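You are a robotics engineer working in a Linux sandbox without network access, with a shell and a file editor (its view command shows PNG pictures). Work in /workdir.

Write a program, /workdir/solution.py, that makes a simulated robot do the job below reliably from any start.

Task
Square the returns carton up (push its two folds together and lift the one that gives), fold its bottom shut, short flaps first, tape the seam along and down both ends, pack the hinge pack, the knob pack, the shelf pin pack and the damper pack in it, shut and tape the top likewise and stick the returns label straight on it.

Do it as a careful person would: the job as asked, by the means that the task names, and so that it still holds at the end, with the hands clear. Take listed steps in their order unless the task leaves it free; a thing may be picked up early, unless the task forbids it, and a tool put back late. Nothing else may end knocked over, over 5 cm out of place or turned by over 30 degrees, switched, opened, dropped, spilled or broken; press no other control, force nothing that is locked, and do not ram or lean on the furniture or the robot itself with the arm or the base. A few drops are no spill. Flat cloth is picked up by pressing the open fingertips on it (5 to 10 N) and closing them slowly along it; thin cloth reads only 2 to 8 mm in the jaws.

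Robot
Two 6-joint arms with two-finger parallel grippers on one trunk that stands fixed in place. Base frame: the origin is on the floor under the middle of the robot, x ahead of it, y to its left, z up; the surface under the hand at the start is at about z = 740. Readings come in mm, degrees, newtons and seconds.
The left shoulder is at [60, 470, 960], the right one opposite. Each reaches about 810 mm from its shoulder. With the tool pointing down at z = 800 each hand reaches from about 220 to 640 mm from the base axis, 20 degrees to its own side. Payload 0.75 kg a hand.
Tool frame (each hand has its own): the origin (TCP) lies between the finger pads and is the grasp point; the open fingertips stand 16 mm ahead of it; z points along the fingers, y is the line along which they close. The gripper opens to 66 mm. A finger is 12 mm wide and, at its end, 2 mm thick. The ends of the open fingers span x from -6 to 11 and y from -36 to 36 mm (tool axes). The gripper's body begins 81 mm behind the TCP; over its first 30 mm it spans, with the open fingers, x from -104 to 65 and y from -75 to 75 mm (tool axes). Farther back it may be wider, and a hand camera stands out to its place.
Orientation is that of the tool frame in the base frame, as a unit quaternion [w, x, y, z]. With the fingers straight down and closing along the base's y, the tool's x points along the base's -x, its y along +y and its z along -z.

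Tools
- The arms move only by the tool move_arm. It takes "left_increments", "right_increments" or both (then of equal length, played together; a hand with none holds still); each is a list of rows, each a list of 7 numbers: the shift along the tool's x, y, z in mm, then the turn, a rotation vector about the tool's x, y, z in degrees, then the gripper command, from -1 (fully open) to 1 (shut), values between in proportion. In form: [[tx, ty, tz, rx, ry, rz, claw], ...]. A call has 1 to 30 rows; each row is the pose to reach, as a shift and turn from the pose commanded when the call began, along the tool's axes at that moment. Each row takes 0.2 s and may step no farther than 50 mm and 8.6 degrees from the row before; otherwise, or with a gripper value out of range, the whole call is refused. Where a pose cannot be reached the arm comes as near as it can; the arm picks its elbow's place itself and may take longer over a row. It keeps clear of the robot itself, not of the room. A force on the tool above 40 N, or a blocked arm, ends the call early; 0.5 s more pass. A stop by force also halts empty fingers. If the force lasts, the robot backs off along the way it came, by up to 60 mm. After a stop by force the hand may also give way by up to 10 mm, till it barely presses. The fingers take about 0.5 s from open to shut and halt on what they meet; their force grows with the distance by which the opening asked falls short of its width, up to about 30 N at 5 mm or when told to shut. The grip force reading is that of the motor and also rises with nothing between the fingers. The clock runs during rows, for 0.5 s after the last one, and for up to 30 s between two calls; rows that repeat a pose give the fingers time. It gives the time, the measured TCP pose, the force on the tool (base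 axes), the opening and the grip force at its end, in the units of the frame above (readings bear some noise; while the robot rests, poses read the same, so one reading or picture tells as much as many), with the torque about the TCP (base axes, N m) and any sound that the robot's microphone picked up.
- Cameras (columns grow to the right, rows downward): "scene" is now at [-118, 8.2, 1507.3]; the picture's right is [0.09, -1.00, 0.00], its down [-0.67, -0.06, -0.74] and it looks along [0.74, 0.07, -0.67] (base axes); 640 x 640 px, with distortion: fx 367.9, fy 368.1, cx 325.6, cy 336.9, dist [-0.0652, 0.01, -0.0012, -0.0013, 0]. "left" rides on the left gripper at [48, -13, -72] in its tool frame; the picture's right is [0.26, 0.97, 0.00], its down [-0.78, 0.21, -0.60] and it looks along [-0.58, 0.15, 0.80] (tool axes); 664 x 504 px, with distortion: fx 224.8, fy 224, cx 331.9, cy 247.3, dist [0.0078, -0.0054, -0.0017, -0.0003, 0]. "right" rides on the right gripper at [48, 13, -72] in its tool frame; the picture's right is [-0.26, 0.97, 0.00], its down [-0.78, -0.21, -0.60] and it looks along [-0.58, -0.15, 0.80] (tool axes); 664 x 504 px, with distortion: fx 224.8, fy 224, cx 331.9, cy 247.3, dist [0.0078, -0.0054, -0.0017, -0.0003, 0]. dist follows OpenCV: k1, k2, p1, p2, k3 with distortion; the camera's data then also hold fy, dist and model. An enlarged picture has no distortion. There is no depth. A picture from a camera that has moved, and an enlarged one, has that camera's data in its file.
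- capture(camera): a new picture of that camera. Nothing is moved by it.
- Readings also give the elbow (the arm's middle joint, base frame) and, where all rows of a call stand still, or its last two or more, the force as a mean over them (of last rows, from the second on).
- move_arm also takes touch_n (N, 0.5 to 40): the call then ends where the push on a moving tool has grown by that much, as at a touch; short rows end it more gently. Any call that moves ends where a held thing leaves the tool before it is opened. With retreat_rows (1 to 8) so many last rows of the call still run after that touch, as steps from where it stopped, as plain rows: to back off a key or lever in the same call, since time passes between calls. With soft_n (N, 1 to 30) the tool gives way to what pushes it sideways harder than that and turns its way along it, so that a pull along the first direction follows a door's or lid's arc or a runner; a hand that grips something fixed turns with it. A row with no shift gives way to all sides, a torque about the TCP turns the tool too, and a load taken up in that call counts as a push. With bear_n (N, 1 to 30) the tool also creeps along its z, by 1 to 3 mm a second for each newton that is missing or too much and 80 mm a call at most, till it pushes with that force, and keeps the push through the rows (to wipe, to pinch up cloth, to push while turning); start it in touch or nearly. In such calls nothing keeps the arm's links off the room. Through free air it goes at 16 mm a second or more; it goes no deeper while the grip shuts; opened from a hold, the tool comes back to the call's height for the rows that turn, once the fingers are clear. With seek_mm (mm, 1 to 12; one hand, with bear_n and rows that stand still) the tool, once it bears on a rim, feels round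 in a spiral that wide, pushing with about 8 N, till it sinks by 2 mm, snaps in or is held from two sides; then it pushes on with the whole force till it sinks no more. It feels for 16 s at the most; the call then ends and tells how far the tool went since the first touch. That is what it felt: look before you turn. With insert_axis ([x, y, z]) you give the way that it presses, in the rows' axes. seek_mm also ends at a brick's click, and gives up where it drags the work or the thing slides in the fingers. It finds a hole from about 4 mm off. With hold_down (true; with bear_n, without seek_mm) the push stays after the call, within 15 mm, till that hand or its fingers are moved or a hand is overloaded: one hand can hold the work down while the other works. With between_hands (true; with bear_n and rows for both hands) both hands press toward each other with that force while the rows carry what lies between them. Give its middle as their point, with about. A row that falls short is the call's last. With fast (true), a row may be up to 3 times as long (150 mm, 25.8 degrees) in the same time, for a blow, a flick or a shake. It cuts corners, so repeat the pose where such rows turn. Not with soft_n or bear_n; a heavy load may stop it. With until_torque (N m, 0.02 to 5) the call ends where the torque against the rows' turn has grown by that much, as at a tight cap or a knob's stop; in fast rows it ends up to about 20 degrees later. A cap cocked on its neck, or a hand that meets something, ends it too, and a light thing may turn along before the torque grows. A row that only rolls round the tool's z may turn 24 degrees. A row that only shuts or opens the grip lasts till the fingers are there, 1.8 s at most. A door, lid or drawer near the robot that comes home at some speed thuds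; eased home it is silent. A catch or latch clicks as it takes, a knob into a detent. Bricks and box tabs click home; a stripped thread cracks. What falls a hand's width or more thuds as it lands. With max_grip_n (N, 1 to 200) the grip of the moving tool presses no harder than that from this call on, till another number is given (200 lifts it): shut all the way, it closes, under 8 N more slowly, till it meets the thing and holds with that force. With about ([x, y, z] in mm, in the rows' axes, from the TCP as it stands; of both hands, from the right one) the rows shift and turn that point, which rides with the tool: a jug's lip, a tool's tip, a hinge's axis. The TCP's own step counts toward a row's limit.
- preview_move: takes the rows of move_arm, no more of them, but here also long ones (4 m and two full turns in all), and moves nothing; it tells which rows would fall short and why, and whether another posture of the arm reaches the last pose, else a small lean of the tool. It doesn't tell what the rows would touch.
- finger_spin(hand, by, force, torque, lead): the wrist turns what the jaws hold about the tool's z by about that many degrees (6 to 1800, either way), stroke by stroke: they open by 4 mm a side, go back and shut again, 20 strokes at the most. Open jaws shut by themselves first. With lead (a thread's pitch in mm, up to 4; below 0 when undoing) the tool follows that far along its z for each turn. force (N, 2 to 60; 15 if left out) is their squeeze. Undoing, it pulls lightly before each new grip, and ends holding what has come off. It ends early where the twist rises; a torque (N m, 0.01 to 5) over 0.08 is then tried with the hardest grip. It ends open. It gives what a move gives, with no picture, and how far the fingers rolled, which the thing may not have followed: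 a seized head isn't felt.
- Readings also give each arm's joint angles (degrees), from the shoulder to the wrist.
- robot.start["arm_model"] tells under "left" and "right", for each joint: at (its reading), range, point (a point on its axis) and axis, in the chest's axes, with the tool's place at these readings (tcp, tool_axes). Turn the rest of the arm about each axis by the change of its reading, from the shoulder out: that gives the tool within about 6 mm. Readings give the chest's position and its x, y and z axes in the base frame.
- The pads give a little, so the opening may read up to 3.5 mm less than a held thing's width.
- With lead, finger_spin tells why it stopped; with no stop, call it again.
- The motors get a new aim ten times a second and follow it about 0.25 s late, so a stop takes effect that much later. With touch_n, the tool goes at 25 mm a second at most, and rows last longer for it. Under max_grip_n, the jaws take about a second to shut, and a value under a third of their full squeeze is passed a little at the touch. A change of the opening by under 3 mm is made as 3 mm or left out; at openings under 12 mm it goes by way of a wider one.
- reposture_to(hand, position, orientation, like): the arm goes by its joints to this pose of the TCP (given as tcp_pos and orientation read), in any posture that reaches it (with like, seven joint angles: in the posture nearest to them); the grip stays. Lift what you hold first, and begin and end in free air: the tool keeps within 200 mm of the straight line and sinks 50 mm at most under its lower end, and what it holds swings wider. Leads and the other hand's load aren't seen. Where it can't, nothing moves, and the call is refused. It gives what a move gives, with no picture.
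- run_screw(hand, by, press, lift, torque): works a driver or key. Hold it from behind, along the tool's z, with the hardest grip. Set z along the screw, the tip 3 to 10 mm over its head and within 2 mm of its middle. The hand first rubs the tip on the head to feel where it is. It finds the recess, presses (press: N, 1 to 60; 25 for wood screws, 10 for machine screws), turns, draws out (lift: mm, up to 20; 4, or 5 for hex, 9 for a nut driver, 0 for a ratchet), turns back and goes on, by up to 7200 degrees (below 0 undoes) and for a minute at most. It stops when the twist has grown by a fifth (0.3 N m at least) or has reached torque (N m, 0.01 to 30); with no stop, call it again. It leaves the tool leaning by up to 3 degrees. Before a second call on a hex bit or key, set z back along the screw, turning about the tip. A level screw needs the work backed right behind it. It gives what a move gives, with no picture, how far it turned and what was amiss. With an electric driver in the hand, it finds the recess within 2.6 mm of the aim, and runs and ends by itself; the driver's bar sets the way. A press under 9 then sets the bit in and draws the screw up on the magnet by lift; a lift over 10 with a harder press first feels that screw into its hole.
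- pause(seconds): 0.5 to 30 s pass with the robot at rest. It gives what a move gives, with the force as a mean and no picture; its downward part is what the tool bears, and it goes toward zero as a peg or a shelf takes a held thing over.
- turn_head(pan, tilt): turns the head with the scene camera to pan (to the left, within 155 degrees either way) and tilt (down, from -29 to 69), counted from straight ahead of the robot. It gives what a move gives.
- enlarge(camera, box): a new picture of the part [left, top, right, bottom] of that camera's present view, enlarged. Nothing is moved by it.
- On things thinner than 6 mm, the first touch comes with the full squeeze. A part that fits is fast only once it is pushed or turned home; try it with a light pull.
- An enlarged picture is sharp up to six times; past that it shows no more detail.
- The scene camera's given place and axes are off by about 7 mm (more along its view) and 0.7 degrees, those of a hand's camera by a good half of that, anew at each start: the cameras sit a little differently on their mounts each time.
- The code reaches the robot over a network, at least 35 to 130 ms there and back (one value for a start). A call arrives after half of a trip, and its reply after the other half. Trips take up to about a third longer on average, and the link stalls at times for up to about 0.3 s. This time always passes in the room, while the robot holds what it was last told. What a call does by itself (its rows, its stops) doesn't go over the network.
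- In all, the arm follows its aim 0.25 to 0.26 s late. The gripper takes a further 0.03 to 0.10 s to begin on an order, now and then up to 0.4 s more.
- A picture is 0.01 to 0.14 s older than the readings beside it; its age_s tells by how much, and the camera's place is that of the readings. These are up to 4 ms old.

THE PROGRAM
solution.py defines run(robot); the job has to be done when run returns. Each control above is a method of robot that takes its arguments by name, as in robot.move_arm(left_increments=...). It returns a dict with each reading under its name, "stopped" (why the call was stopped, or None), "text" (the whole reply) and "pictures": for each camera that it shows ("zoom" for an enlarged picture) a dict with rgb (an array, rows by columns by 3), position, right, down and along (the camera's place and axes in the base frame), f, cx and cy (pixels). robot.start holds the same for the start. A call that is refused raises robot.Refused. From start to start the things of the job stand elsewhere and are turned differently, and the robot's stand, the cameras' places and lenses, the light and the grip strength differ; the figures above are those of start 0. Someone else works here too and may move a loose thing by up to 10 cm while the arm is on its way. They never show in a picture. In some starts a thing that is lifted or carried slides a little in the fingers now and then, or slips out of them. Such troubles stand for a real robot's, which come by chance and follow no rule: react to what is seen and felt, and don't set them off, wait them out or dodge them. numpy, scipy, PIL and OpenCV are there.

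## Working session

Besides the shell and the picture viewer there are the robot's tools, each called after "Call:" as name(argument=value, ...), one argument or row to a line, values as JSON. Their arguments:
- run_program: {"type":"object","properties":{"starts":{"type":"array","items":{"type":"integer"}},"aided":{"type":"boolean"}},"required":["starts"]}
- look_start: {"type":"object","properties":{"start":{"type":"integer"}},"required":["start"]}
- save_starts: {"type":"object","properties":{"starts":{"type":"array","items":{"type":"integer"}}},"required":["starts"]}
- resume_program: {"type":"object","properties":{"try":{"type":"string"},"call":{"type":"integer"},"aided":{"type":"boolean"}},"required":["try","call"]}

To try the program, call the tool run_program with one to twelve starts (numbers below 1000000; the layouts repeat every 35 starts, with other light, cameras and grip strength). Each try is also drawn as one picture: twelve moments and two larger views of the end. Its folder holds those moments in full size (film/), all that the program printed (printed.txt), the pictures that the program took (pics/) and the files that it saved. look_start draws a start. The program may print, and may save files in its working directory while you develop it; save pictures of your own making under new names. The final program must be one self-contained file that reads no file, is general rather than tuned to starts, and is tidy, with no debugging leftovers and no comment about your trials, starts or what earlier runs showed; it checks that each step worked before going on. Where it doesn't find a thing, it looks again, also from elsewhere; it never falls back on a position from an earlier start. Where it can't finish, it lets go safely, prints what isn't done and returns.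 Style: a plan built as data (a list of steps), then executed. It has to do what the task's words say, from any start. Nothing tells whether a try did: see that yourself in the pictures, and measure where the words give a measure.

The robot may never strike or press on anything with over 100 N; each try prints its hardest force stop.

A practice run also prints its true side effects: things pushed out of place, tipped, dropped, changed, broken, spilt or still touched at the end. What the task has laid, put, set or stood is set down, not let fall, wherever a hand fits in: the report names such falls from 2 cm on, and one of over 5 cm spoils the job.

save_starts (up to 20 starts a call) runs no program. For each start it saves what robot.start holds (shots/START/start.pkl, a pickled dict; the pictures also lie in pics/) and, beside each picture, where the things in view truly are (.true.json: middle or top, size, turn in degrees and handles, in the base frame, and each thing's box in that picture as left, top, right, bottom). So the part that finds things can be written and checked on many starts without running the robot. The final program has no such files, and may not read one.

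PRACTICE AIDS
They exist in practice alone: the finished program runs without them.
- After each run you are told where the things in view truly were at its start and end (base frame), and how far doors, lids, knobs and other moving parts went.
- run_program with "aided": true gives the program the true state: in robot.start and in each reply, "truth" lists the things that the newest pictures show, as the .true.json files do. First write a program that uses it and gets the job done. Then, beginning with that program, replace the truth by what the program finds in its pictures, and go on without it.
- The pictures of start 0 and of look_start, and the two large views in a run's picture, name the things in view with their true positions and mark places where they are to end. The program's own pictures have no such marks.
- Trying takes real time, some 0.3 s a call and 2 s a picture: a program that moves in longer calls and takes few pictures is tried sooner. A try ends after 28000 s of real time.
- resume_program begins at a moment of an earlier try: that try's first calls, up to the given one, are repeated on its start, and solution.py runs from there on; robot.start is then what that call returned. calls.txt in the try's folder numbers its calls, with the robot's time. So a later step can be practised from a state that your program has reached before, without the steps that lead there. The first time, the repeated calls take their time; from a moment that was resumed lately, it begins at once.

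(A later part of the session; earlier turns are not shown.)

```bash
cd /workdir && cat prog/20_* prog/30_*
```

```text
# -------------------------------------------------------------------- vision

COLOURS = {  # hue from, hue to, saturation from, saturation to; after white balance
    "card": (24, 38, .23, .6), "tape": (22, 35, .57, 1), "brown": (20, 38, .23, 1), "warm": (-12, 36, .36, 1),
    "yellow": (37, 50, .4, 1), "red": (-12, 14, .36, 1), "green": (115, 150, .22, 1), "blue": (205, 226, .32, 1),
}


class View:
    """A picture with its camera.  Shapes are lists of convex solids, each an array of corners."""

    def __init__(self, picture, balance=None):
        frame = np.column_stack([picture["right"], picture["down"], picture["along"]])
        self.told = self.pose = Pose(picture["position"], Rotation.from_matrix(frame).as_matrix())
        self.lens = np.array([[picture["f"], 0, picture["cx"]],
                              [0, picture.get("fy", picture["f"]), picture["cy"]], [0, 0, 1]])
        self.distortion = np.array(picture.get("dist", np.zeros(5)), float)
        self.rgb = picture["rgb"]
        self.balance = self.grey() if balance is None else balance
        even = cv2.GaussianBlur((self.rgb / self.balance / 255).astype(np.float32), (0, 0), .7)
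        self.hue, self.saturation, self.value = cv2.split(cv2.cvtColor(even, cv2.COLOR_RGB2HSV))
        self.masks = {}

    def grey(self):
        """The camera's colour cast, from the many grey pixels."""
        pixels = self.rgb.reshape(-1, 3)[::7].astype(float)
        level = pixels.mean(1)
        plain = (level > 60) & (pixels.max(1) < 250) & (np.ptp(pixels, axis=1) < .3 * level)
        return np.median(pixels[plain] / level[plain, None], axis=0) if plain.sum() > 100 else np.ones(3)

    def mask(self, colour):
        """From 0 to 1 for each pixel: how far it has this colour."""
        if colour not in self.masks:
            if colour == "dark":
                found = (self.value < .27) & (self.saturation < .3) | (self.value < .1)
            elif colour == "white":
                table = self.pixels([(x, y, TABLE) for x in range(280, 620, 15) for y in range(-600, 330, 15)])
                value = self.sample(self.value * (self.saturation < .15), table)
                found = (self.saturation < .2) & (self.value > 1.2 * np.median(np.r_[value[value > .28], .5]))
                found = binary_fill_holes(found)
            else:
                first, last, pale, deep = COLOURS[colour]
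                found = (((self.hue - first) % 360 < last - first) & (self.value > .1)
                         & (self.saturation > pale) & (self.saturation <= deep))
            self.masks[colour] = cv2.GaussianBlur(found.astype(np.float32), (0, 0), .8)
        return self.masks[colour]

    def pixels(self, points):
        seen = (np.asarray(points, float) - self.pose.p) @ self.pose.R
        depth = np.maximum(seen[..., 2], 5)
        x, y = seen[..., 0] / depth, seen[..., 1] / depth
        k1, k2, p1, p2, _ = self.distortion
        r2 = np.minimum(x * x + y * y, 3.5)
        gain = 1 + k1 * r2 + k2 * r2 ** 2
        bent = np.stack([x * gain + 2 * p1 * x * y + p2 * (r2 + 2 * x * x),
                         y * gain + p1 * (r2 + 2 * y * y) + 2 * p2 * x * y], -1)
        return bent * self.lens.diagonal()[:2] + self.lens[:2, 2]

    def on_level(self, pixels, z):
        """Where the rays through these pixels meet the level z."""
        flat = cv2.undistortPoints(np.asarray(pixels, float).reshape(-1, 1, 2), self.lens, self.distortion)[:, 0]
        rays = np.column_stack([flat, np.ones(len(flat))]) @ self.pose.R.T
        return self.pose.p + rays * (z - self.pose.p[2]) / np.minimum(rays[:, 2:], -1e-3)

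    @staticmethod
    def sample(image, pixels, outside=0.0):
        grid = np.clip(pixels, -1e4, 1e4).astype(np.float32).reshape(-1, pixels.shape[-2], 2)
        values = cv2.remap(image, grid[..., 0], grid[..., 1], cv2.INTER_LINEAR, borderValue=outside)
        return values.reshape(pixels.shape[:-1])

    def silhouette(self, shape):
        image = np.zeros(self.value.shape, np.uint8)
        for solid in shape:
            corners = np.round(np.clip(self.pixels(solid), -5000, 5000) * 8).astype(np.int32)
            cv2.fillConvexPoly(image, cv2.convexHull(corners), 1, shift=3)
        return image > 0

    def outline(self, shape, step):
        """Points on a shape's outline: (the two corners they lie between, share, pixel, outward normal)."""
        corners = np.vstack(shape)
        at, depth = self.pixels(corners), (corners - self.pose.p) @ self.pose.R[:, 2]
        hulls, rows, first = [], [], 0
        for owner, solid in enumerate(shape):
            hull = first + cv2.convexHull(at[first:first + len(solid)].astype(np.float32), returnPoints=False).ravel()
            hulls.append(hull)
            first += len(solid)
            for a, b in zip(hull, np.roll(hull, -1)):
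                count = min(int(norm(at[a] - at[b]) / step + .5), 60) if depth[hull].min() > 15 else 0
                rows += [(a, b, owner, (k + .5) / count) for k in range(count)]
        rows = np.array(rows).reshape(-1, 4)
        ends, owners, share = rows[:, :2].astype(int), rows[:, 2], rows[:, 3:]
        pixel = self.pixels(corners[ends[:, 0]] * (1 - share) + corners[ends[:, 1]] * share)
        edge = at[ends[:, 1]] - at[ends[:, 0]]
        normal = edge[:, ::-1] * (1, -1) / norm(edge)[:, None]
        free = np.all((pixel > 3) & (pixel < np.array(self.value.shape[::-1]) - 4), axis=1)
        slot = 7 * self.lens[0, 0] / depth[ends].mean(1)[:, None]
        for owner, hull in enumerate(hulls):
            side = np.roll(at[hull], -1, 0) - at[hull]
            for beyond in (.5, slot):
                ray = (pixel + normal * beyond)[:, None] - at[hull]
                free &= (owners == owner) | np.any(ray[..., 0] * side[:, 1] >= ray[..., 1] * side[:, 0], axis=1)
        return ends[free], share[free], pixel[free], normal[free]

    def match(self, shape, colour, reach, step=6):
        """A shape's outline points, moved to the nearest edge of the colour; hidden ones are left out."""
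        ends, share, pixel, normal = self.outline(shape, step)
        if not len(pixel):
            return ends, share, pixel, normal
        offsets = np.arange(-reach - 3, reach + 4.)
        line = pixel[:, None] + normal[:, None] * offsets[:, None]
        inside = self.sample(self.mask(colour), line)
        hidden = self.sample(self.mask("dark"), line + 4 * normal[:, None], 1.0)
        edge = (inside[:, 1:-6] > .5) & (inside[:, 3:-4] >= .5) & (inside[:, 4:-3] < .5) & (inside[:, 7:] < .5)
        row, column = np.arange(len(pixel)), np.argmin(np.where(edge, np.abs(offsets[3:-4] + .5), 1e9), axis=1)
        good = edge[row, column] & ((hidden[row, column + 3] < .3) | (colour == "white"))
        before, after = inside[row, column + 3], inside[row, column + 4]
        offset = offsets[column + 3] + (before - .5) / np.maximum(before - after, 1e-3)
        return ends[good], share[good], (pixel + normal * offset[:, None])[good], normal[good]

    def misfit(self, shape, match):
        """Distances in pixels between a shape's outline and the edges matched to it."""
        ends, share, pixel, normal = match
        corners = np.vstack(shape)
        return ((self.pixels(corners[ends[:, 0]] * (1 - share) + corners[ends[:, 1]] * share) - pixel) * normal).sum(1)

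    def agreement(self, shape, colour):
        """From 0 to 1: how well a shape covers the patch of its colour, as far as the arms don't hide it."""
        inside = self.silhouette(shape)
        reach = int(np.sqrt(inside.sum()) / 4) + 1
        around = (cv2.dilate(inside.astype(np.uint8), np.ones((reach, reach))) > 0) & (self.mask("dark") < .5)
        seen = self.mask(colour) > .5
        return (inside & seen).sum() / max(((inside | seen) & around).sum(), inside.sum() / 2, 1)

    def shows(self, colour, points):
        """For each point, whether the picture has this colour there."""
        return self.sample(self.mask(colour), self.pixels(points)) > .5

    def blobs(self, colour, convex=False):
        """Patches of a colour with their holes filled, the largest first."""
        found = cv2.morphologyEx((self.mask(colour) > .5).astype(np.uint8), cv2.MORPH_CLOSE, np.ones((3, 3)))
        outlines = cv2.findContours(found, cv2.RETR_EXTERNAL, cv2.CHAIN_APPROX_SIMPLE)[0]
        outlines = sorted(map(cv2.convexHull, outlines) if convex else outlines, key=cv2.contourArea, reverse=True)
        return [cv2.drawContours(np.zeros_like(found), [outline], 0, 1, -1) > 0
                for outline in outlines[:12] if cv2.contourArea(outline) > 60]


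def fit_outlines(sights, spread, reaches=(16, 10, 6, 3), start=None):
    """Finds the numbers x for which the shapes lie on the edges that the pictures show.

    sights(x) lists (view, shape, colour) and may also move the views' cameras;
    spread tells how far from 0 each number is expected to be.
    Gives x, the number of edge points that fit, and how uncertain each number is.
    """
    spread = np.asarray(spread, float)
    x = np.zeros(len(spread)) if start is None else start
    for reach in reaches:
        matches = [view.match(shape, colour, reach) for view, shape, colour in sights(x)]
        scale = reach / 3

        def errors(trial):
            gaps = [view.misfit(shape, match) for (view, shape, _), match in zip(sights(trial), matches)]
            gaps = np.concatenate(gaps) / scale
            return np.r_[np.sign(gaps) * np.sqrt(np.log1p(gaps ** 2)), trial / spread]

        result = least_squares(errors, x, x_scale=spread, max_nfev=6, method="trf")
        x = result.x
    doubt = np.sqrt(np.linalg.inv(result.jac.T @ result.jac).diagonal())
    return x, int(np.sum(np.abs(result.fun[:-len(x)]) < 1)), doubt


def moved(pose, shape):
    return [pose @ solid for solid in shape]


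def find_on_table(view, shape, colour, rest, yaws, seed=None, anchor=(0, 0, 0), dim=(), last=None, sure=.6):
    """The pose of a thing that lies as `rest` does, but anywhere on the table; None if it isn't seen.

    Each patch of the colour `seed` is tried as the place of the thing's point `anchor`.
    The picture has to be dim at the thing's points `dim`.  `last` is where it was last seen;
    anywhere else, shape and patch have to overlap by the share `sure`.
    """
    def refined(guess, wide):
        return guess.slid(fit_outlines(lambda x: [(view, moved(guess.slid(x), shape), colour)], (40, 40, 30),
                                       (wide, wide, wide // 2, 4, 3))[0])

    if last:
        pose = refined(last, 30)
        if view.agreement(moved(pose, shape), colour) > .86:
            return pose
    dark, best = view.mask("dark") > .5, (.6, None)
    patches = view.blobs(colour, convex=len(shape) == 1)
    for blob in view.blobs(seed) if seed else patches:
        place = view.on_level(np.argwhere(blob).mean(0)[::-1], (rest @ anchor)[2])[0]
        if not (100 < place[0] < 800 and -900 < place[1] < 700):
            continue
        guesses = [placing(anchor, place, turn(yaw * Z) @ rest.R) for yaw in yaws] + [last] * bool(last)
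        shadows = [view.silhouette(moved(guess, shape)) for guess in guesses]
        if not .15 < blob.sum() / max(shadows[0].sum(), 1) < 2.5:
            continue

        def overlap(shadow):
            seen = np.any([blob] + [p for p in patches if (p & shadow).sum() > .5 * p.sum()], axis=0)
            return (shadow & seen).sum() / ((shadow | seen).sum() - .7 * (shadow & dark & ~seen).sum())

        pose = refined(guesses[np.argmax([overlap(shadow) for shadow in shadows])],
                       int(np.clip(np.sqrt(blob.sum()) / 5, 6, 40)))
        score = overlap(view.silhouette(moved(pose, shape)))
        if (score > best[0] and (score > sure or last and apart(pose, last, 180) < 15)
                and (not dim or view.sample(view.value, view.pixels(pose @ dim), 1.0).max() < .42)):
            best = score, pose
    return best[1]
# -------------------------------------------------------------------- things

LENGTH, WIDTH, HEIGHT, CARD, FLAP = 240.0, 170.0, 101.0, 3.6, 86.5  # of the carton, inside
END, SIDE, TOP = vec(LENGTH, WIDTH, HEIGHT) / 2 + CARD  # its outer faces, from its middle
FLAT = 2.0  # the angle between the walls of the flat carton
LYING = axes(-X, x=-Y)  # on a long wall, with its bottom toward the robot

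PACKS = {  # colour, size
    "hinge pack": ("blue", vec(95, 55, 38)),
    "knob pack": ("green", vec(80, 50, 36)),
    "shelf pin pack": ("yellow", vec(65, 45, 30)),
    "damper pack": ("red", vec(75, 45, 32)),
}

# The gun's frame: origin in the roller's middle, x from the handle to the nose, z along the roller.
ROLLER, ROLL = 12.0, 54.3  # radii
ROLL_AT, HANDLE_AT, HANDLE = vec(-105, 58.3, 0), vec(-230, 31.5, 0), vec(129.4, 20.4, 30.6)
GUN_SHAPE = [np.vstack([block(HANDLE_AT, HANDLE - 5 * (1 - e)) for e in np.eye(3)]), drum(ROLL_AT, ROLL, 48)]
GUN_REDS = [GUN_SHAPE[0], drum(ROLL_AT + 24 * Z, 37, 1)]  # the handle and the roll's core
GUN_LEVEL = TABLE + 29

LABEL = vec(114, 76, .4)  # its x runs from the free end into the feeder
LABEL_SHAPE = [block((0, 0, 0), LABEL)]
LABEL_LEVEL = TABLE + 75

FINGER = np.array([(-1.4, 0, 15.2), (8, 0, 15.2), (-1.4, 2, 15.2), (8, 2, 15.2),
                   (-14.3, 3.2, -22), (12, 3.2, -22), (-10, 17.6, -22), (15.8, 17.6, -22)]) + Y * OPEN / 2

FURNITURE = {
    "table": [(Pose((600, 0, TABLE - 100)), (1200, 2400, 200))],
    "stand": [(Pose((-117, 0, 773)), (600, 1240, 116))] + [(Pose((40, y, 880)), (190, 170, 200)) for y in (470, -470)],
}


class Carton:
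    """The carton as it lies or stands on the table.

    Its frame has the origin in the middle, x along the long walls and z toward the end that is worked on.
    `corner` is the angle between its walls.  `upper` holds the angles of the flaps at that end, going
    round from the one at -y, and `lower` that of all the others; a flap's angle is 90 when it is shut.
    """

    def __init__(self, pose, corner=90.0, upper=0.0, lower=0.0):
        self.corner, self.upper, self.lower = corner, upper + np.zeros(4), lower
        self.lying = bool(pose.R[2, 2] < .5)
        height = CARD + WIDTH / 2 * sin(corner) if self.lying else HEIGHT / 2 + (CARD if lower else FLAP) - .8
        self.pose = Pose((*pose.p[:2], TABLE + height), pose.R)

    def but(self, **changes):
        return Carton(**{**dict(pose=self.pose, corner=self.corner, upper=self.upper, lower=self.lower), **changes})

    def changed(self, change):
        return Carton(self.pose.slid(change[:3]), self.corner + change[3], self.upper + change[4:], self.lower)

    @property
    def plates(self):
        """Walls and flaps as boxes."""
        slant = vec(cos(self.corner), sin(self.corner), 0)
        folds = [(a * LENGTH * X + b * WIDTH * slant) / 2 for a, b in ((-1, -1), (1, -1), (1, 1), (-1, 1))]
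        plates = []
        for k, (start, end) in enumerate(zip(folds, folds[1:] + folds[:1])):
            wall = self.pose @ Pose((start + end) / 2, turn(angle_of(*(end - start)[:2]) * Z)) @ Pose(-Y * CARD / 2)
            length, height = norm(end - start), HEIGHT - 2 * CARD * (k % 2)
            plates.append((wall, (length, CARD, height)))
            for up, fold in ((1, self.upper[k]), (-1, self.lower)):
                hinge = wall @ Pose(up * Z * height / 2, turn(-up * fold * X))
                plates.append((hinge @ Pose(up * Z * FLAP / 2), (length - 6, CARD, FLAP)))
        return plates

    @property
    def shape(self):
        return [pose @ (CUBE * size) for pose, size in self.plates]

    def fitted(self, views):
        """The carton nearest to this one that has the outline which the views show."""
        flaps = np.where(self.lying | (self.upper > 85), .5, 20)
        spread = np.r_[25, 25, 12, .2 if self.corner < 5 else 12 if self.lying else 5, flaps]
        return self.changed(fit_outlines(lambda x: [(view, self.changed(x).shape, "brown") for view in views],
                                         spread, (24, 14, 7, 3))[0])

    def sought(self, view):
        """A carton like this one, wherever in the view it is; None if there is none."""
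        pose = find_on_table(view, moved(self.pose.inverse, self.shape), "brown", self.pose, range(-80, 81, 10))
        return pose and self.but(pose=pose)


LOOKS = {  # how find_on_table knows each thing
    **{name: dict(shape=[block((0, 0, 0), size)], colour=colour, rest=Pose(Z * (TABLE + size[2] / 2)),
                  yaws=range(0, 180, 15)) for name, (colour, size) in PACKS.items()},
    "tape gun": dict(shape=GUN_SHAPE, colour="warm", rest=Pose(Z * GUN_LEVEL), yaws=range(0, 360, 8),
                     seed="tape", anchor=ROLL_AT),
    "label": dict(shape=LABEL_SHAPE, colour="white", rest=Pose(Z * LABEL_LEVEL), yaws=range(-75, 76, 15),
                  dim=[(10, -49, 0), (10, 49, 0), (71, 0, 0)]),
}

BULKS = {  # boxes (middle, size) that cover each thing, in its own frame
    "tape gun": [(ROLL_AT, (104, 52, 54)), (ROLL_AT, (52, 104, 54)), (ROLL_AT, (82, 82, 54)),
                 (HANDLE_AT, HANDLE), ((-25, 12, 0), (80, 52, 54))],
    "label": [((26, 0, -37.5), (122, 122, 76)), ((0, 0, -3), (116, 80, 8))],
    **{name: [((0, 0, 0), size)] for name, (_, size) in PACKS.items()},
}

LOADS = {  # for each thing that is carried: its weight, where that acts, and balls (x, y, z, radius) that cover it
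    "tape gun": (4, vec(-120, 50, 0), np.array(
        [(0, 0, z, 15) for z in (-15, 0, 15)] + [(-30, 15, z, 22) for z in (-9, 9)]
        + [(*(ROLL_AT + 28 * vec(cos(a), sin(a), 0)), 30) for a in range(0, 360, 60)]
        + [(x, 33, 0, 19) for x in range(-280, -160, 28)])),
    "label": (0, vec(0, 0, 0), np.array([(x, y, z, 8) for x, z in ((-48, 0), (-8, -30), (30, -66))
                                         for y in (-32, 32)])),
    **{name: (1.2, vec(0, 0, 0), np.array([(*(size * (x, y, z)), 0) for x in (-.5, 0, .5) for y in (-.5, 0, .5)
                                           for z in (-.5, .5)])) for name, (_, size) in PACKS.items()},
}
```

```bash
cd /workdir && cat prog/40_* prog/50_*
```

```text
# ----------------------------------------------------------------- the robot

class Rig:
    """Moves the two arms through true poses and takes pictures with true camera poses."""

    def __init__(self, robot):
        self.robot = robot
        self.arms = {hand: Arm(hand) for hand in HANDS}
        self.left, self.right = self.arms["left"], self.arms["right"]
        self.obstacles = dict(FURNITURE)
        self.head_error = np.zeros(6)
        self.overview = None  # the last whole view of the scene camera
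        self.last_view = None
        self.heard = ""  # the sounds since this was last emptied
        self.chance = np.random.default_rng(0)
        self.read(robot.start)
        for arm in self.arms.values():
            arm.goal = arm.aim = arm.joints

    def call(self, control, **arguments):
        reply = getattr(self.robot, control)(**arguments)
        self.read(reply)
        self.heard += str(reply.get("heard", ""))
        return reply

    def read(self, reply):
        if "left_tcp_pos" not in reply:
            return
        self.readings = {key: value for key, value in reply.items() if key != "pictures"}
        for hand, arm in self.arms.items():
            rough = np.delete(reply[hand + "_joint angles"], 2)
            rotation = Rotation.from_quat(np.roll(reply[hand + "_orientation"], -1))
            told = Pose(reply[hand + "_tcp_pos"], rotation.as_matrix())
            finer = [q for q in arm.nominal_postures(told) if np.abs(q - rough).max() < .5]
            arm.joints = (finer[0] + rough) / 2 if finer else rough

    def width(self, hand):
        return self.readings[hand + "_gripper_width"]

    # Moving

    def relax(self, hand):
        """Aims an arm at where it is, so that it presses on nothing and its aim is known exactly."""
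        arm = self.arms[hand]
        arm.goal, arm.effort, arm.drift = arm.joints, np.zeros(6), np.zeros(6)
        arm.aim = arm.joints - arm.lag(arm.joints, arm.drift)
        pose = arm.nominal(arm.aim)
        try:
            self.call("reposture_to", hand=hand, position=pose.p.tolist(), like=np.insert(arm.aim, 2, 0).tolist(),
                      orientation=np.roll(Rotation.from_matrix(pose.R).as_quat(), 1).tolist())
        except self.robot.Refused:
            arm.aim = arm.joints

    def play(self, rows, opening=None, **options):
        """Sends rows of motor aims to the arms, whose fingers go evenly to `opening` meanwhile.

        Raises Trouble if the robot stops short.
        """
        arguments = {}
        for hand, aims in rows.items():
            arm = self.arms[hand]
            steps = [arm.nominal(arm.aim).inverse @ arm.nominal(aim) for aim in aims]
            widths = np.linspace(arm.opening, arm.opening if opening is None else opening, len(aims) + 1)[1:]
            arm.opening = widths[-1]
            arguments[hand + "_increments"] = [np.r_[step.p, turn_of(step.R), 1 - 2 * width / OPEN].tolist()
                                               for step, width in zip(steps, widths)]
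        reply = self.call("move_arm", **arguments, **options)
        reason = reply["stopped"] or next((key for key in reply if "out of reach" in key), None)
        for hand, aims in rows.items():
            self.arms[hand].aim = aims[-1]
        if reason:
            for hand in HANDS:
                self.relax(hand)
            raise Trouble(f"a move ended early ({reason})")

    def move(self, speed=150, dwell=0, opening=None, **paths):
        """Takes one or both hands through waypoints, in step with each other.

        A waypoint is a Pose or a Press, reached on a straight line, or a posture, reached by the joints.
        """
        paths = {hand: path if isinstance(path, list) else [path] for hand, path in paths.items()}
        states = {hand: [np.r_[self.arms[hand].goal, self.arms[hand].effort]] for hand in paths}
        for k in range(max(map(len, paths.values()))):
            legs = {hand: self.leg(self.arms[hand], states[hand][-1], path[min(k, len(path) - 1)])
                    for hand, path in paths.items()}
            shares = np.linspace(0, 1, max(map(len, legs.values())))[1:]
            for hand, leg in legs.items():
                states[hand] += list(resample(leg, np.linspace(0, 1, len(leg)), shares))
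        states = {hand: np.array(way) for hand, way in states.items()}
        clock = np.r_[0, np.cumsum(np.max([self.rows_for(self.arms[hand], way, speed)
                                           for hand, way in states.items()], axis=0))]
        calls = int(clock[-1] / (26 - dwell)) + 1
        for k in range(calls):
            times = clock[-1] / calls * (k + eased(clock[-1] / calls))
            rows = {hand: [self.aim_for(self.arms[hand], state) for state in resample(way, clock, times)]
                    for hand, way in states.items()}
            self.play({hand: aims + aims[-1:] * dwell * (k == calls - 1) for hand, aims in rows.items()}, opening)

    @staticmethod
    def leg(arm, state, waypoint):
        """Postures and pressing torques, side by side, from a state to a waypoint."""
        if isinstance(waypoint, np.ndarray):
            way = np.linspace(state[:6], waypoint, int(np.abs(waypoint - state[:6]).max() / 2) + 2)
        else:
            way = arm.track(state[:6], [waypoint])
        effort = arm.torques(way[-1], waypoint.force, waypoint.at) if isinstance(waypoint, Press) else np.zeros(6)
        return np.hstack([way, np.linspace(state[6:], effort, len(way))])

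    @staticmethod
    def rows_for(arm, states, speed):
        """How many rows of 0.2 s each step between states is to take."""
        aims = states[:, :6] + states[:, 6:] / STIFFNESS
        places, _, links = arm.chain(aims)
        turned = norm(turn_of(links[-1][:-1].transpose(0, 2, 1) @ links[-1][1:]))
        return np.max([norm(np.diff(places[-1], axis=0)) / min(speed / 5, 32), turned / min(speed / 12, 6.2),
                       np.abs(np.diff(aims, axis=0)).max(1) / 12], axis=0) + 1e-6

    @staticmethod
    def aim_for(arm, state):
        """The motor aim that brings the joints to a state against weight and friction."""
        arm.drift = np.clip(arm.drift + np.clip((state[:6] - arm.goal) / .15, -1.2, 1.2), -1, 1)
        arm.goal, arm.effort = state[:6], state[6:]
        aim = arm.goal - arm.lag(arm.goal, arm.drift) + arm.effort / STIFFNESS
        return np.clip(aim, LIMITS[:, 0] + .5, LIMITS[:, 1] - .5)

    def grip(self, force=200, **openings):
        """Sets the opening of one or both hands."""
        if all((self.arms[hand].opening, self.arms[hand].squeeze) == (openings[hand], force) for hand in openings):
            return
        for hand, opening in openings.items():
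            self.arms[hand].opening, self.arms[hand].squeeze = opening, force
        self.play({hand: [self.arms[hand].aim] * 3 for hand in openings}, max_grip_n=force)

    # Keeping clear

    def clearance(self, hand, postures, ignore=(), opening=None, carried=None):
        """For each posture, the least distance of the arm from the obstacles and from the other arm."""
        centres, radii = self.arms[hand].balls(postures, opening, carried)
        gaps = [box_distance(box, centres) for name, boxes in self.obstacles.items() if name not in ignore
                for box in boxes]
        for other in self.arms.values():
            if other.name != hand and other.name not in ignore:
                others, other_radii = other.balls(other.goal)
                gaps.append((norm(centres[:, :, None] - others[0]) - other_radii).min(-1) - 10)
        return (np.min(gaps, axis=0) - radii).min(-1)

    def way_is_clear(self, hand, corners, margin=28):
        """Whether a way through postures keeps a margin, or near its ends as much as they have."""
        way = np.vstack([np.linspace(a, b, int(np.abs(b - a).max() / 3) + 2) for a, b in zip(corners, corners[1:])])
        centres = self.arms[hand].balls(way)[0]
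        gone = np.r_[0, np.cumsum(norm(np.diff(centres, axis=0)).max(1))]
        gaps = self.clearance(hand, way)
        needed = np.minimum(gaps[0] - 2 + .1 * gone, gaps[-1] - 2 + .1 * (gone[-1] - gone))
        return np.all(gaps > np.minimum(needed, margin))

    def route(self, hand, end):
        """Postures that lead an arm clear of everything to the posture `end`."""
        arm = self.arms[hand]

        def raised(q, height, back):
            pose = arm.pose_at(q)
            above = arm.postures(pose + height * (Z - back * pose.R[:, 2]))
            near = [p for p in above if np.abs(p - q).max() < 70]
            return near[0] if near else np.clip(q - vec(0, height / 8, 0, 0, 0, 0), *(LIMITS + (4, -4)).T)

        start = arm.goal
        vias = [[]] + [[raised(start, height, first), raised(end, height, last)]
                       for height, first, last in product((50, 100, 170, 250), (0, .4), (0, .4))]
        for spread in np.repeat((10, 20, 30, 45), 100):
            pair = [q + spread * self.chance.normal((-.4, -.6, 0, 0, 0, 0), (.8, .7, .7, 1, 1, 1))
                    for q in (start, end)]
            vias.append([np.clip(q, *(LIMITS + (4, -4)).T) for q in pair])
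        for via in vias:
            if self.way_is_clear(hand, [start, *via, end]):
                return [*via, end]
        raise Unreachable(f"the {hand} arm has no clear way to {arm.pose_at(end).p.round()}")

    def posture_for(self, hand, poses):
        """A posture at the first pose from which the arm can go on through the others."""
        arm = self.arms[hand]
        for q in sorted(arm.postures(poses[0]), key=lambda q: abs(q[3]) + .3 * np.abs(q - arm.goal).max()):
            try:
                arm.track(q, poses[1:])
                return q
            except Unreachable:
                continue
        raise Unreachable(f"the {hand} hand cannot work at {poses[-1].p.round()}")

    def room_for(self, hand, poses, ignore=(), opening=None, carried=None):
        """The least distance from the obstacles of a hand that follows these poses; very low if it cannot."""
        arm = self.arms[hand]
        if not all(arm.postures(pose, margin=10) for pose in poses[::-1]):
            return -np.inf
        try:
            way = arm.track(self.posture_for(hand, poses), poses[1:])
        except Unreachable:
            return -np.inf
        if len(way) > 1 and np.abs(way[:, 4]).min() < 7:  # the wrist would be straight, where it spins
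            return -np.inf
        return self.clearance(hand, way, HANDS + tuple(ignore), opening, carried).min()

    def travel(self, hand, goal, then=(), opening=None):
        """Takes a hand through free air to a posture, or to a pose from which it can follow `then`."""
        arm = self.arms[hand]
        end = goal if isinstance(goal, np.ndarray) else self.posture_for(hand, [goal, *then])
        other = self.arms[other_hand(hand)]
        if not other.effort.any() and self.clearance(hand, end, ignore=self.obstacles)[0] < 10:
            self.move(speed=200, **{other.name: self.route(other.name, REST)})
        if np.abs(end - arm.goal).max() > .05 or opening not in (None, arm.opening):
            self.move(speed=200, opening=opening, **{hand: self.route(hand, end)})

    # Looking

    def look(self, camera="scene", at=None, span=500):
        """A new view; with `at`, of the scene camera enlarged to show `span` mm around that place."""
        if at is None:
            view = View(self.call("capture", camera=camera)["pictures"][camera])
        else:
            whole = self.overview
            size = len(whole.value)
            half = min(span / 2 * whole.lens[0, 0] / (whole.pose.inverse @ at)[2], size / 2)
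            middle = np.clip(whole.pixels(at), half, size - half)
            box = [int(edge) for edge in np.r_[middle - half, middle + half]]
            view = View(self.call("enlarge", camera=camera, box=box)["pictures"]["zoom"], whole.balance)
        if camera == "scene":
            view.pose = view.told.nudged(self.head_error)
            self.overview = view if at is None else self.overview
        elif self.arms[camera].camera:
            view.pose = self.arms[camera].pose @ self.arms[camera].camera
        self.last_view = view
        return view


def resample(rows, times, new_times):
    return np.column_stack([np.interp(new_times, times, column) for column in np.transpose(rows)])


def eased(rows):
    """Shares of a way that takes this many rows at full speed, with a gentle start and stop."""
    speeds = np.r_[.5, np.ones(int(np.ceil(max(rows - 1.3, 0)))), .55, .25]
    return np.cumsum(speeds) / speeds.sum()
# ------------------------------------------------------------ knowing things

TABLE_PARTS = [(vec(430, 130, TABLE), 760), (vec(430, -380, TABLE), 900)]  # middle, span
OUTLOOKS = {  # postures from which a hand's camera sees the table, with the joints well apart
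    "left": [(68, 1, 126, -100, 17, -79), (59, 6, 91, -4, 60, -129), (29, 37, 71, 52, 76, -127),
             (-6, -6, 146, 64, 73, -140), (12, -6, 140, 76, 44, -69), (-15, -28, 141, 73, 77, 149)],
    "right": [(-40, -28, 124, 53, 80, 140), (6, 16, 94, 25, 77, -14), (-41, -9, 130, 43, 91, -119),
              (65, 7, 80, -18, 92, -123), (41, -30, 158, -74, 24, -15), (34, 24, 75, -5, 97, -13)],
}


class Job:
    """The robot and what is known of the things on the table."""

    def __init__(self, robot):
        self.rig = Rig(robot)
        self.carton = None
        self.places = {}  # the poses of the other things
        self.held = {}  # for a hand: the thing in it, and the tool's pose in that thing's frame
        self.parked = set()  # the packs that have been put aside
        self.packed = {}  # the poses of the packs in the carton, in its frame
        self.pile_heights = {}  # how high each of them is
        self.label_goal = None  # where the label goes, and the poses that press it on
        self.gun_home = None  # where the tape gun was first taken from
        self.spots = {}  # where the carton is worked on
        self.again = False  # whether the present step has been tried before

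    def note(self, name, pose):
        self.places[name] = pose
        self.rig.obstacles[name] = [(pose @ Pose(middle), size) for middle, size in BULKS[name]]
        return pose

    def note_carton(self, carton):
        self.carton, self.rig.obstacles["carton"] = carton, carton.plates
        for name, pose in self.packed.items():
            self.note(name, carton.pose @ pose)
        return carton

    def note_held(self, hand, name, hold):
        arm, (weight, middle, balls) = self.rig.arms[hand], LOADS[name]
        self.held[hand] = name, hold
        arm.load, arm.carried = (weight, hold.inverse @ middle), np.c_[hold.inverse @ balls[:, :3], balls[:, 3]]
        if name != "label":
            self.rig.obstacles.pop(name, None)

    def note_empty(self, hand):
        self.held.pop(hand, None)
        self.rig.arms[hand].load, self.rig.arms[hand].carried = None, NOTHING

    def views(self, near, span):
        """Views, made as they are asked for: of a place, with the arms out of the way, and from the hands."""
        rig = self.rig
        yield rig.look(at=near, span=span)
        for hand in HANDS:
            rig.travel(hand, REST)
        for middle, width in [(near, 1.3 * span)] + TABLE_PARTS:
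            yield rig.look(at=middle, span=width)
        for hand in sorted(set(HANDS) - set(self.held)):
            for posture in OUTLOOKS[hand]:
                rig.travel(hand, vec(*posture))
                yield rig.look(hand)
            rig.travel(hand, REST)

    def find(self, name, *views):
        """Finds a thing in the given views, or else in new ones; a doubtful sight counts only in the later ones."""
        near = self.places[name] @ BULKS[name][0][0] if name in self.places else TABLE_PARTS[0][0]
        for k, view in enumerate(chain(views, self.views(near, 520))):
            pose = find_on_table(view, **LOOKS[name], last=self.places.get(name), sure=.8 - .025 * k)
            if pose:
                return self.note(name, pose)
        raise Trouble(f"the {name} is nowhere to be seen")

    def see_carton(self, *guesses, views=(), hands=()):
        """Finds the carton, which is expected to be much like one of the guesses; the hands' cameras can help."""
        guesses = guesses or (self.carton,)
        for view in chain(views, self.views(guesses[0].pose.p, 640)):
            def score(carton):
                return view.agreement(carton.shape, "brown")

            best = max((guess.fitted([view]) for guess in guesses), key=score)
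            if score(best) < .92:
                elsewhere = filter(None, (guess.sought(view) for guess in guesses))
                best = max([best] + [guess.fitted([view]) for guess in elsewhere], key=score)
            if score(best) > .85:
                return self.note_carton(best.fitted([view, *map(self.rig.look, hands)]))
        raise Trouble("the carton is not to be seen as it should be")

    def check_carton(self):
        """Makes sure that the carton is still where it was last seen."""
        if self.rig.look(at=self.carton.pose.p, span=640).agreement(self.carton.shape, "brown") < .75:
            raise Trouble("the carton has been moved")


def survey(job):
    """Finds all things, and with them what the arms' readings and the cameras' places are off by."""
    rig = job.rig
    for hand in HANDS:
        rig.relax(hand)
    rig.move(speed=250, opening=OPEN, left=REST, right=REST)
    rig.call("turn_head", pan=-10, tilt=52)
    rig.obstacles["leaflet"] = leaflet_in(rig.look())

    def find_all():
        views = [rig.look(at=middle, span=span) for middle, span in TABLE_PARTS]
        carton = job.see_carton(job.carton or Carton(Pose(TABLE_PARTS[1][0], LYING), FLAT), views=views[::-1])
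        return views, [carton.pose] + [job.find(name, *views[::1 if name != "tape gun" else -1]) for name in LOOKS]

    before, shots = find_all()[1], []
    for hand, arm in rig.arms.items():
        for posture in OUTLOOKS[hand]:
            rig.travel(hand, vec(*posture))
            shots.append((rig.look(hand), arm, arm.joints))
        rig.travel(hand, REST)
    views, after = find_all()
    if max(apart(one, other, 180) for one, other in zip(before, after)) > 12:
        raise Trouble("something was moved while the hands were looking")
    calibrate(job, views, shots)
    choose_spots(job)


def choose_spots(job):
    """Lays out the work so that both hands reach it and it keeps off the label feeder and the tape gun."""
    def room(x, y):
        rim = [(dx, dy) for dx in range(0, 166, 15) for dy in range(0, 127, 14)]
        left = np.array([(x + dx, y + dy, LABEL_LEVEL) for dx, dy in rim + [(48, 245)]])  # the carton and the left hand
        right = np.array([(x + dx, y - 320, GUN_LEVEL) for dx in range(-140, 141, 20)])
        gap = min(gap_to(job.rig.obstacles["label"], left), gap_to(job.rig.obstacles["tape gun"], right))
        return min(gap, 25) + x / 20 - abs(y + 150) / 40

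    ahead = min((job.places["label"] @ LABEL_SHAPE[0])[:, 0].min() - 108, 385)
    turning = max(((x, y) for x in (385, 370, 355) for y in range(-110, x - 556, -10)), key=lambda spot: room(*spot))
    for name, (x, y, yaw) in dict(bench=(ahead, (ahead - 450) / 2, -90), turning=(*turning, -90),
                                  taping=(max(ahead + 15, 370), -138, -36)).items():
        job.spots[name] = Pose((x, y, 0), turn(yaw * Z))


def leaflet_in(view):
    """A box that covers the leaflet, which stands behind the work."""
    for front in range(620, 900, 10):
        if view.shows("white", [(front, y, TABLE) for y in range(-650, -150, 10)]).mean() > .2:
            return [(Pose((front + 105, -300, TABLE + 150)), (200, 760, 300))]
    return []


def calibrate(job, views, shots):
    """Fits the errors of the scene camera, the arms and their cameras, so that all pictures show the same things."""
    rig = job.rig
    marks = {name: (job.places[name], LOOKS[name]["shape"], LOOKS[name]["colour"]) for name in [*PACKS, "tape gun"]}
    marks["carton"] = job.carton.pose, moved(job.carton.pose.inverse, job.carton.shape), "card"
    mounts = {arm.name: arm.nominal(joints).inverse @ view.told for view, arm, joints in shots}

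    def split(x):
        return x[:6], dict(zip(HANDS, x[6:42].reshape(2, 18))), dict(zip(marks, x[42:].reshape(-1, 3)))

    def sights(x):
        head, errors, slides = split(x)
        shapes = [(moved(pose.slid(slides[name]), shape), colour) for name, (pose, shape, colour) in marks.items()]
        seen = []
        for view in views:
            view.pose = view.told.nudged(head)
            seen += [(view, *mark) for mark in shapes]
        for view, arm, joints in shots:
            tool = arm.pose_at(joints, errors[arm.name][:12])
            view.pose = tool @ mounts[arm.name].nudged(errors[arm.name][12:])
            seen += [(view, *mark) for mark in shapes] + [(view, moved(tool, [FINGER, FINGER * (1, -1, 1)]), "dark")]
        return seen

    arm_spread = np.r_[.6, .6, .6, 2.5, 1.5, 1.5, 3, 3, 2, .25, .25, .4, 3.5, 3.5, 3.5, .4, .4, .4]
    spread = np.r_[5, 5, 9, .6, .6, .6, arm_spread, arm_spread, np.tile((25, 25, 5), len(marks))]
    x, edges, _ = fit_outlines(sights, spread, (30, 16, 8, 4, 3))
    if edges < 600:
        raise Trouble("the hands' pictures do not fit those of the scene camera")
    rig.head_error, errors, slides = split(x)
    for hand, arm in rig.arms.items():
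        arm.error, arm.camera = errors[hand][:12], mounts[hand].nudged(errors[hand][12:])
    sights(x)
    job.see_carton(job.carton.but(pose=job.carton.pose.slid(slides["carton"])), views=views[::-1])
    for name in LOOKS:
        job.find(name, *views[::1 if name != "tape gun" else -1])
```

```bash
cd /workdir && cat prog/60_*
```

```text
# ------------------------------------------------------------ carrying packs

ENDS = {"left": -1, "right": 1}  # the end of the carton at which each hand works
PILES = {  # for each pack: where it goes along the carton, and the pack under it
    "hinge pack": (-46, None), "knob pack": (55, None),
    "shelf pin pack": (-40, "hinge pack"), "damper pack": (53, "knob pack"),
}
PACK_GRIP = 15
RAIL_ROOM = np.array([(x, y, -98, 23) for x in (-16, 16) for y in (-55, 55)])  # kept free around the jaws' rail


def both(rig, way, **options):
    """Moves both hands at once; way(end) gives the waypoints for the hand at that end."""
    rig.move(**{hand: way(end) for hand, end in ENDS.items()}, **options)


def take_stations(job, way):
    """Brings each hand through free air to the first of its waypoints at the carton."""
    for hand, end in ENDS.items():
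        first, *rest = way(end)
        job.rig.travel(hand, first, rest)
    job.check_carton()


def leaning(degrees):
    """A tool that points down and by so much toward +x, with its housing on the upper side."""
    return turn(-degrees * Y) @ np.diag([-1., 1, -1])


def in_order(cost, *choices):
    """All combinations of the choices, the cheapest first."""
    return sorted(product(*choices), key=lambda choice: cost(*choice))


def pack_opening(name):
    """How far the fingers open to take or leave a pack."""
    return min(PACKS[name][1][1] + 16, OPEN)


def feel_level(rig, hand, pose):
    """By how much the fingertips are higher than in this pose when they rest on what is under them."""
    for depth in (2.5, 5, 7.5, 10):
        rig.move(speed=60, dwell=1, **{hand: pose - depth * Z})
        height = (rig.arms[hand].pose @ TIP - pose @ TIP)[2]
        if height > 1.8 - depth:
            return height
    raise Trouble(f"the {hand} hand feels nothing under it")


def drag(rig, opening, force, **ways):
    """Slides a thing over the table under the fingertips of one or both hands; each goes from one pose to another."""
    for hand in sorted(set(HANDS) - set(ways)):
        rig.travel(hand, REST)
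    slides, exits = {}, {}
    for hand, (touch, end) in ways.items():
        rig.travel(hand, touch + 50 * Z, [touch, end], opening=opening)
        rig.move(**{hand: touch + 10 * Z})
        level = feel_level(rig, hand, touch) * Z
        pull = force * (.4 * (end.p - touch.p) / max(norm(end.p - touch.p), 20) - Z)
        slides[hand] = [Press(touch + level, -force * Z), Press(end + level, pull)]
        exits[hand] = [end + level, end + 60 * Z]
    rig.move(speed=70, **slides)
    rig.move(speed=100, **exits)


class Lift:
    """A way for a hand to take a pack: the tool's pose in the pack's frame, and the pose it comes from."""

    def __init__(self, job, hand, name, hold, above):
        self.job, self.hand, self.name, self.hold, self.above = job, hand, name, hold, above

    def room(self, poses):
        balls = LOADS[self.name][2]
        return self.job.rig.room_for(self.hand, poses, [self.name], pack_opening(self.name),
                                     np.c_[self.hold.inverse @ balls[:, :3], balls[:, 3]])


def lifts(job, hand, name):
    """The ways for a hand to take a pack, the plainest first."""
    place, size = job.places[name], PACKS[name][1]
    for flip, lean, offset, slant in in_order(
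            lambda flip, lean, offset, slant: abs(lean - 5) + 1.5 * abs(offset) + 9 * slant,
            (0, 180), (-30, -15, 0, 8, 16, 24, 32, 42), (0, -10, 10, -20, 20), (0, 1)):
        hold = placing(3 * X, (offset, 0, size[2] / 2 - 7), turn(flip * Z) @ leaning(lean))
        grasp = place @ hold
        lift = Lift(job, hand, name, hold, grasp + 25 * Z - 60 * grasp.R[:, 2] if slant else grasp + 60 * Z)
        if (job.rig.room_for(hand, [lift.above, grasp], [name], pack_opening(name), RAIL_ROOM) > 3
                and lift.room([grasp + 5 * Z, lift.above]) > 3):
            yield lift


def plan_carry(job, hand, name, goals, height, tilts=(0,)):
    """The plainest way for a hand to take a pack and set it down, from a height, on one of the goals."""
    for lift in lifts(job, hand, name):
        for goal in (goal.slid((0, 0, flip)) for goal in goals for flip in (0, 180)):
            down = goal @ lift.hold
            for over in (down.swung(-tilt * X, goal.p) + (height + tilt) * Z for tilt in tilts):
                if lift.room([over, down + 30 * Z, down + 8 * Z]) > 6:
                    return lift, goal, over
    return None


def carry(job, lift, goal, over):
    """Takes a pack and sets it down; gives its height, as it may lie on its side."""
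    rig, hand, name, hold = job.rig, lift.hand, lift.name, lift.hold
    arm, before, sides = rig.arms[hand], job.places[name], PACKS[name][1][1:]
    rig.travel(other_hand(hand), REST)
    rig.travel(hand, lift.above, [before @ hold], opening=pack_opening(name))
    now = job.find(name, rig.look(hand))
    if apart(before, now, 180) > 16 or apart(arm.target, lift.above) > 1:
        raise Trouble(f"the {name} has been moved")
    rig.move(speed=90, dwell=1, **{hand: before @ hold + (now.p - before.p)})
    rig.grip(PACK_GRIP, **{hand: 0})
    width = rig.width(hand)
    if np.abs(sides - width).min() > 6:
        raise Trouble(f"the fingers have missed the {name}")
    job.note_held(hand, name, hold)
    rig.move(speed=100, **{hand: [arm.target + 8 * Z, lift.above]})
    rig.travel(hand, over, [goal @ hold + 30 * Z, goal @ hold])
    if rig.width(hand) < width - 12:
        raise Trouble(f"the {name} has slipped out")
    set_down(job, hand, goal)
    return max(sides, key=lambda side: abs(side - width))


def set_down(job, hand, goal):
    """Lowers the held pack on to its goal, lets go and rises again."""
    rig, (name, hold) = job.rig, job.held[hand]
    over, down = rig.arms[hand].target, goal @ hold
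    rig.move(speed=110, dwell=1, **{hand: [down + 30 * Z, down + 2 * Z]})
    job.note_empty(hand)
    rig.grip(**{hand: pack_opening(name)})
    job.note(name, goal)
    rig.move(**{hand: [down + 30 * Z, over]})


def footprint(name, pose):
    """Points all over a pack that lies in this pose."""
    return pose @ LOADS[name][2][:, :3]


def work_area(job):
    """The room that the carton and the low parts of the hands will need."""
    return [(job.spots["bench"] + TABLE * Z, (290, 225, 200)), (job.spots["taping"] + TABLE * Z, (310, 240, 200)),
            (job.spots["turning"] @ Pose((100, 0, TABLE)), (560, 380, 200))]


def others_than(job, name):
    """The boxes of everything on and beside the table but this thing."""
    return [box for key, boxes in job.rig.obstacles.items() if key not in (name, "table", *job.packed) for box in boxes]


def free_places(job, name, xs, ys, yaws, area=()):
    """Poses for a pack that are well clear of all else, and outside an area."""
    others = others_than(job, name)
    places = (Pose((x, y, TABLE + PACKS[name][1][2] / 2), turn(yaw * Z)) for y, x, yaw in product(ys, xs, yaws))
    return [pose for pose in places
            if gap_to(area, footprint(name, pose)) > 6 and gap_to(others, footprint(name, pose)) > 17]


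def plan_drag(job, name):
    """A way to slide a pack that cannot be gripped toward the left arm: the hand, and its first and last pose."""
    rig, place, others = job.rig, job.places[name], others_than(job, name)
    outline, top = footprint(name, place), place.p + (PACKS[name][1][2] / 2 + 3) * Z
    touches = [(hand, placing(TIP, top, turn((angle_of(*(top - arm.shoulder)[:2]) + aside) * Z) @ leaning(lean)))
               for aside, (hand, arm), lean in product((0, 35, -35), rig.arms.items(), (30, 40, 15, 0))]
    touches = [(hand, touch) for hand, touch in touches if rig.room_for(hand, [touch + 50 * Z, touch], [name], 22) > 5]
    shifts = [length * vec(cos(way), sin(way), 0) for length in (35, 60, 120, 180, 240) for way in range(0, 360, 12)]
    toward = vec(390, 200) + job.again * rig.chance.normal(size=2) * 50

    def cost(shift):
        return norm((top + shift)[:2] - toward) + norm(shift) / 3 - 2 * min(gap_to(others, outline + shift), 45)

    for shift in sorted(shifts, key=cost)[:60]:
        if gap_to(others, np.vstack([outline + shift * k / 8 for k in range(1, 9)])) < min(gap_to(others, outline), 8):
            continue
        for hand, touch in touches:
            touch -= 4 * unit(shift)
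            if rig.room_for(hand, [touch + 50 * Z, touch, touch + shift, touch + shift + 60 * Z], [name], 22) > 5:
                return hand, touch, touch + shift
    return None


def park(job, names):
    """Carries one of these packs out of the work area, makes room for it there, or brings it nearer to the left arm."""
    ready = [name for name in names if next(lifts(job, "left", name), None)]
    neighbours = [name for name in PACKS if name not in (*names, *job.parked, *job.packed)
                  and (ready or gap_to(job.rig.obstacles[name], footprint(names[0], job.places[names[0]])) < 30)]
    for name in ready + neighbours:
        goals = free_places(job, name, range(295, 520, 15), range(305, 140, -15), (-90, -45, 0), work_area(job))
        way = plan_carry(job, "left", name, goals, 60)
        if way:
            carry(job, *way)
            job.parked.add(name)
            return job.find(name, job.rig.look("left"))
    for name in names:
        goals = free_places(job, name, range(280, 420, 20), range(120, -1, -20), (20, 55, 90))
        way = plan_carry(job, "right", name, [goal for goal in goals if apart(goal, job.places[name], 1) > 50], 60)
        if way:
            carry(job, *way)
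            return job.find(name, job.rig.look("right"))
        way = plan_drag(job, name)
        if way:
            hand, touch, end = way
            drag(job.rig, 22, 8, **{hand: (touch, end)})
            job.note(name, job.places[name] + (end.p - touch.p))
            return job.find(name, job.rig.look(hand))
    raise Unreachable(f"there is no way to move the {names[0]} aside")


def make_room(job):
    """Moves the packs that lie where the carton is to go, or where they could not be fetched from then."""
    for _ in range(4 * len(PACKS)):
        flat = job.carton
        job.note_carton(Carton(job.spots["bench"], lower=90))
        names = [name for name in PACKS if gap_to(work_area(job), footprint(name, job.places[name])) < 0
                 or name not in job.parked and not next(lifts(job, "left", name), None)]
        job.note_carton(flat)
        if not names:
            return
        park(job, sorted(names, key=lambda name: -job.places[name].p[1]))
    raise Trouble("packs still lie in the way")


def is_in_carton(job, name):
    """Looks into the carton with the left hand's camera."""
    rig, pose = job.rig, job.carton.pose
    rig.travel("left", pose @ Pose((-10, 0, 195), leaning(35) @ turn(180 * Z)), opening=OPEN)
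    view = rig.look("left")
    return view.mask(PACKS[name][0])[view.silhouette([pose @ block((0, 0, 0), (LENGTH, WIDTH, HEIGHT))])].sum() > 400


def pack(job, name):
    """Sets a pack down in the carton, on its floor or on another pack."""
    (along, under), height = PILES[name], PACKS[name][1][2]
    seat = Pose((along, 0, 5 - HEIGHT / 2 + job.pile_heights.get(under, 0) + height / 2))
    if not (job.again and is_in_carton(job, name)):
        for _ in range(3):
            way = plan_carry(job, "left", name, [job.see_carton().pose @ seat], 178 - seat.p[2], tilts=(0, 12, 24))
            if way:
                break
            park(job, [name])
        else:
            raise Unreachable(f"there is no way to put the {name} in the carton")
        height = carry(job, *way)
        if not is_in_carton(job, name):
            raise Trouble(f"the {name} is not to be seen in the carton")
    job.packed[name], job.pile_heights[name] = seat, height
```

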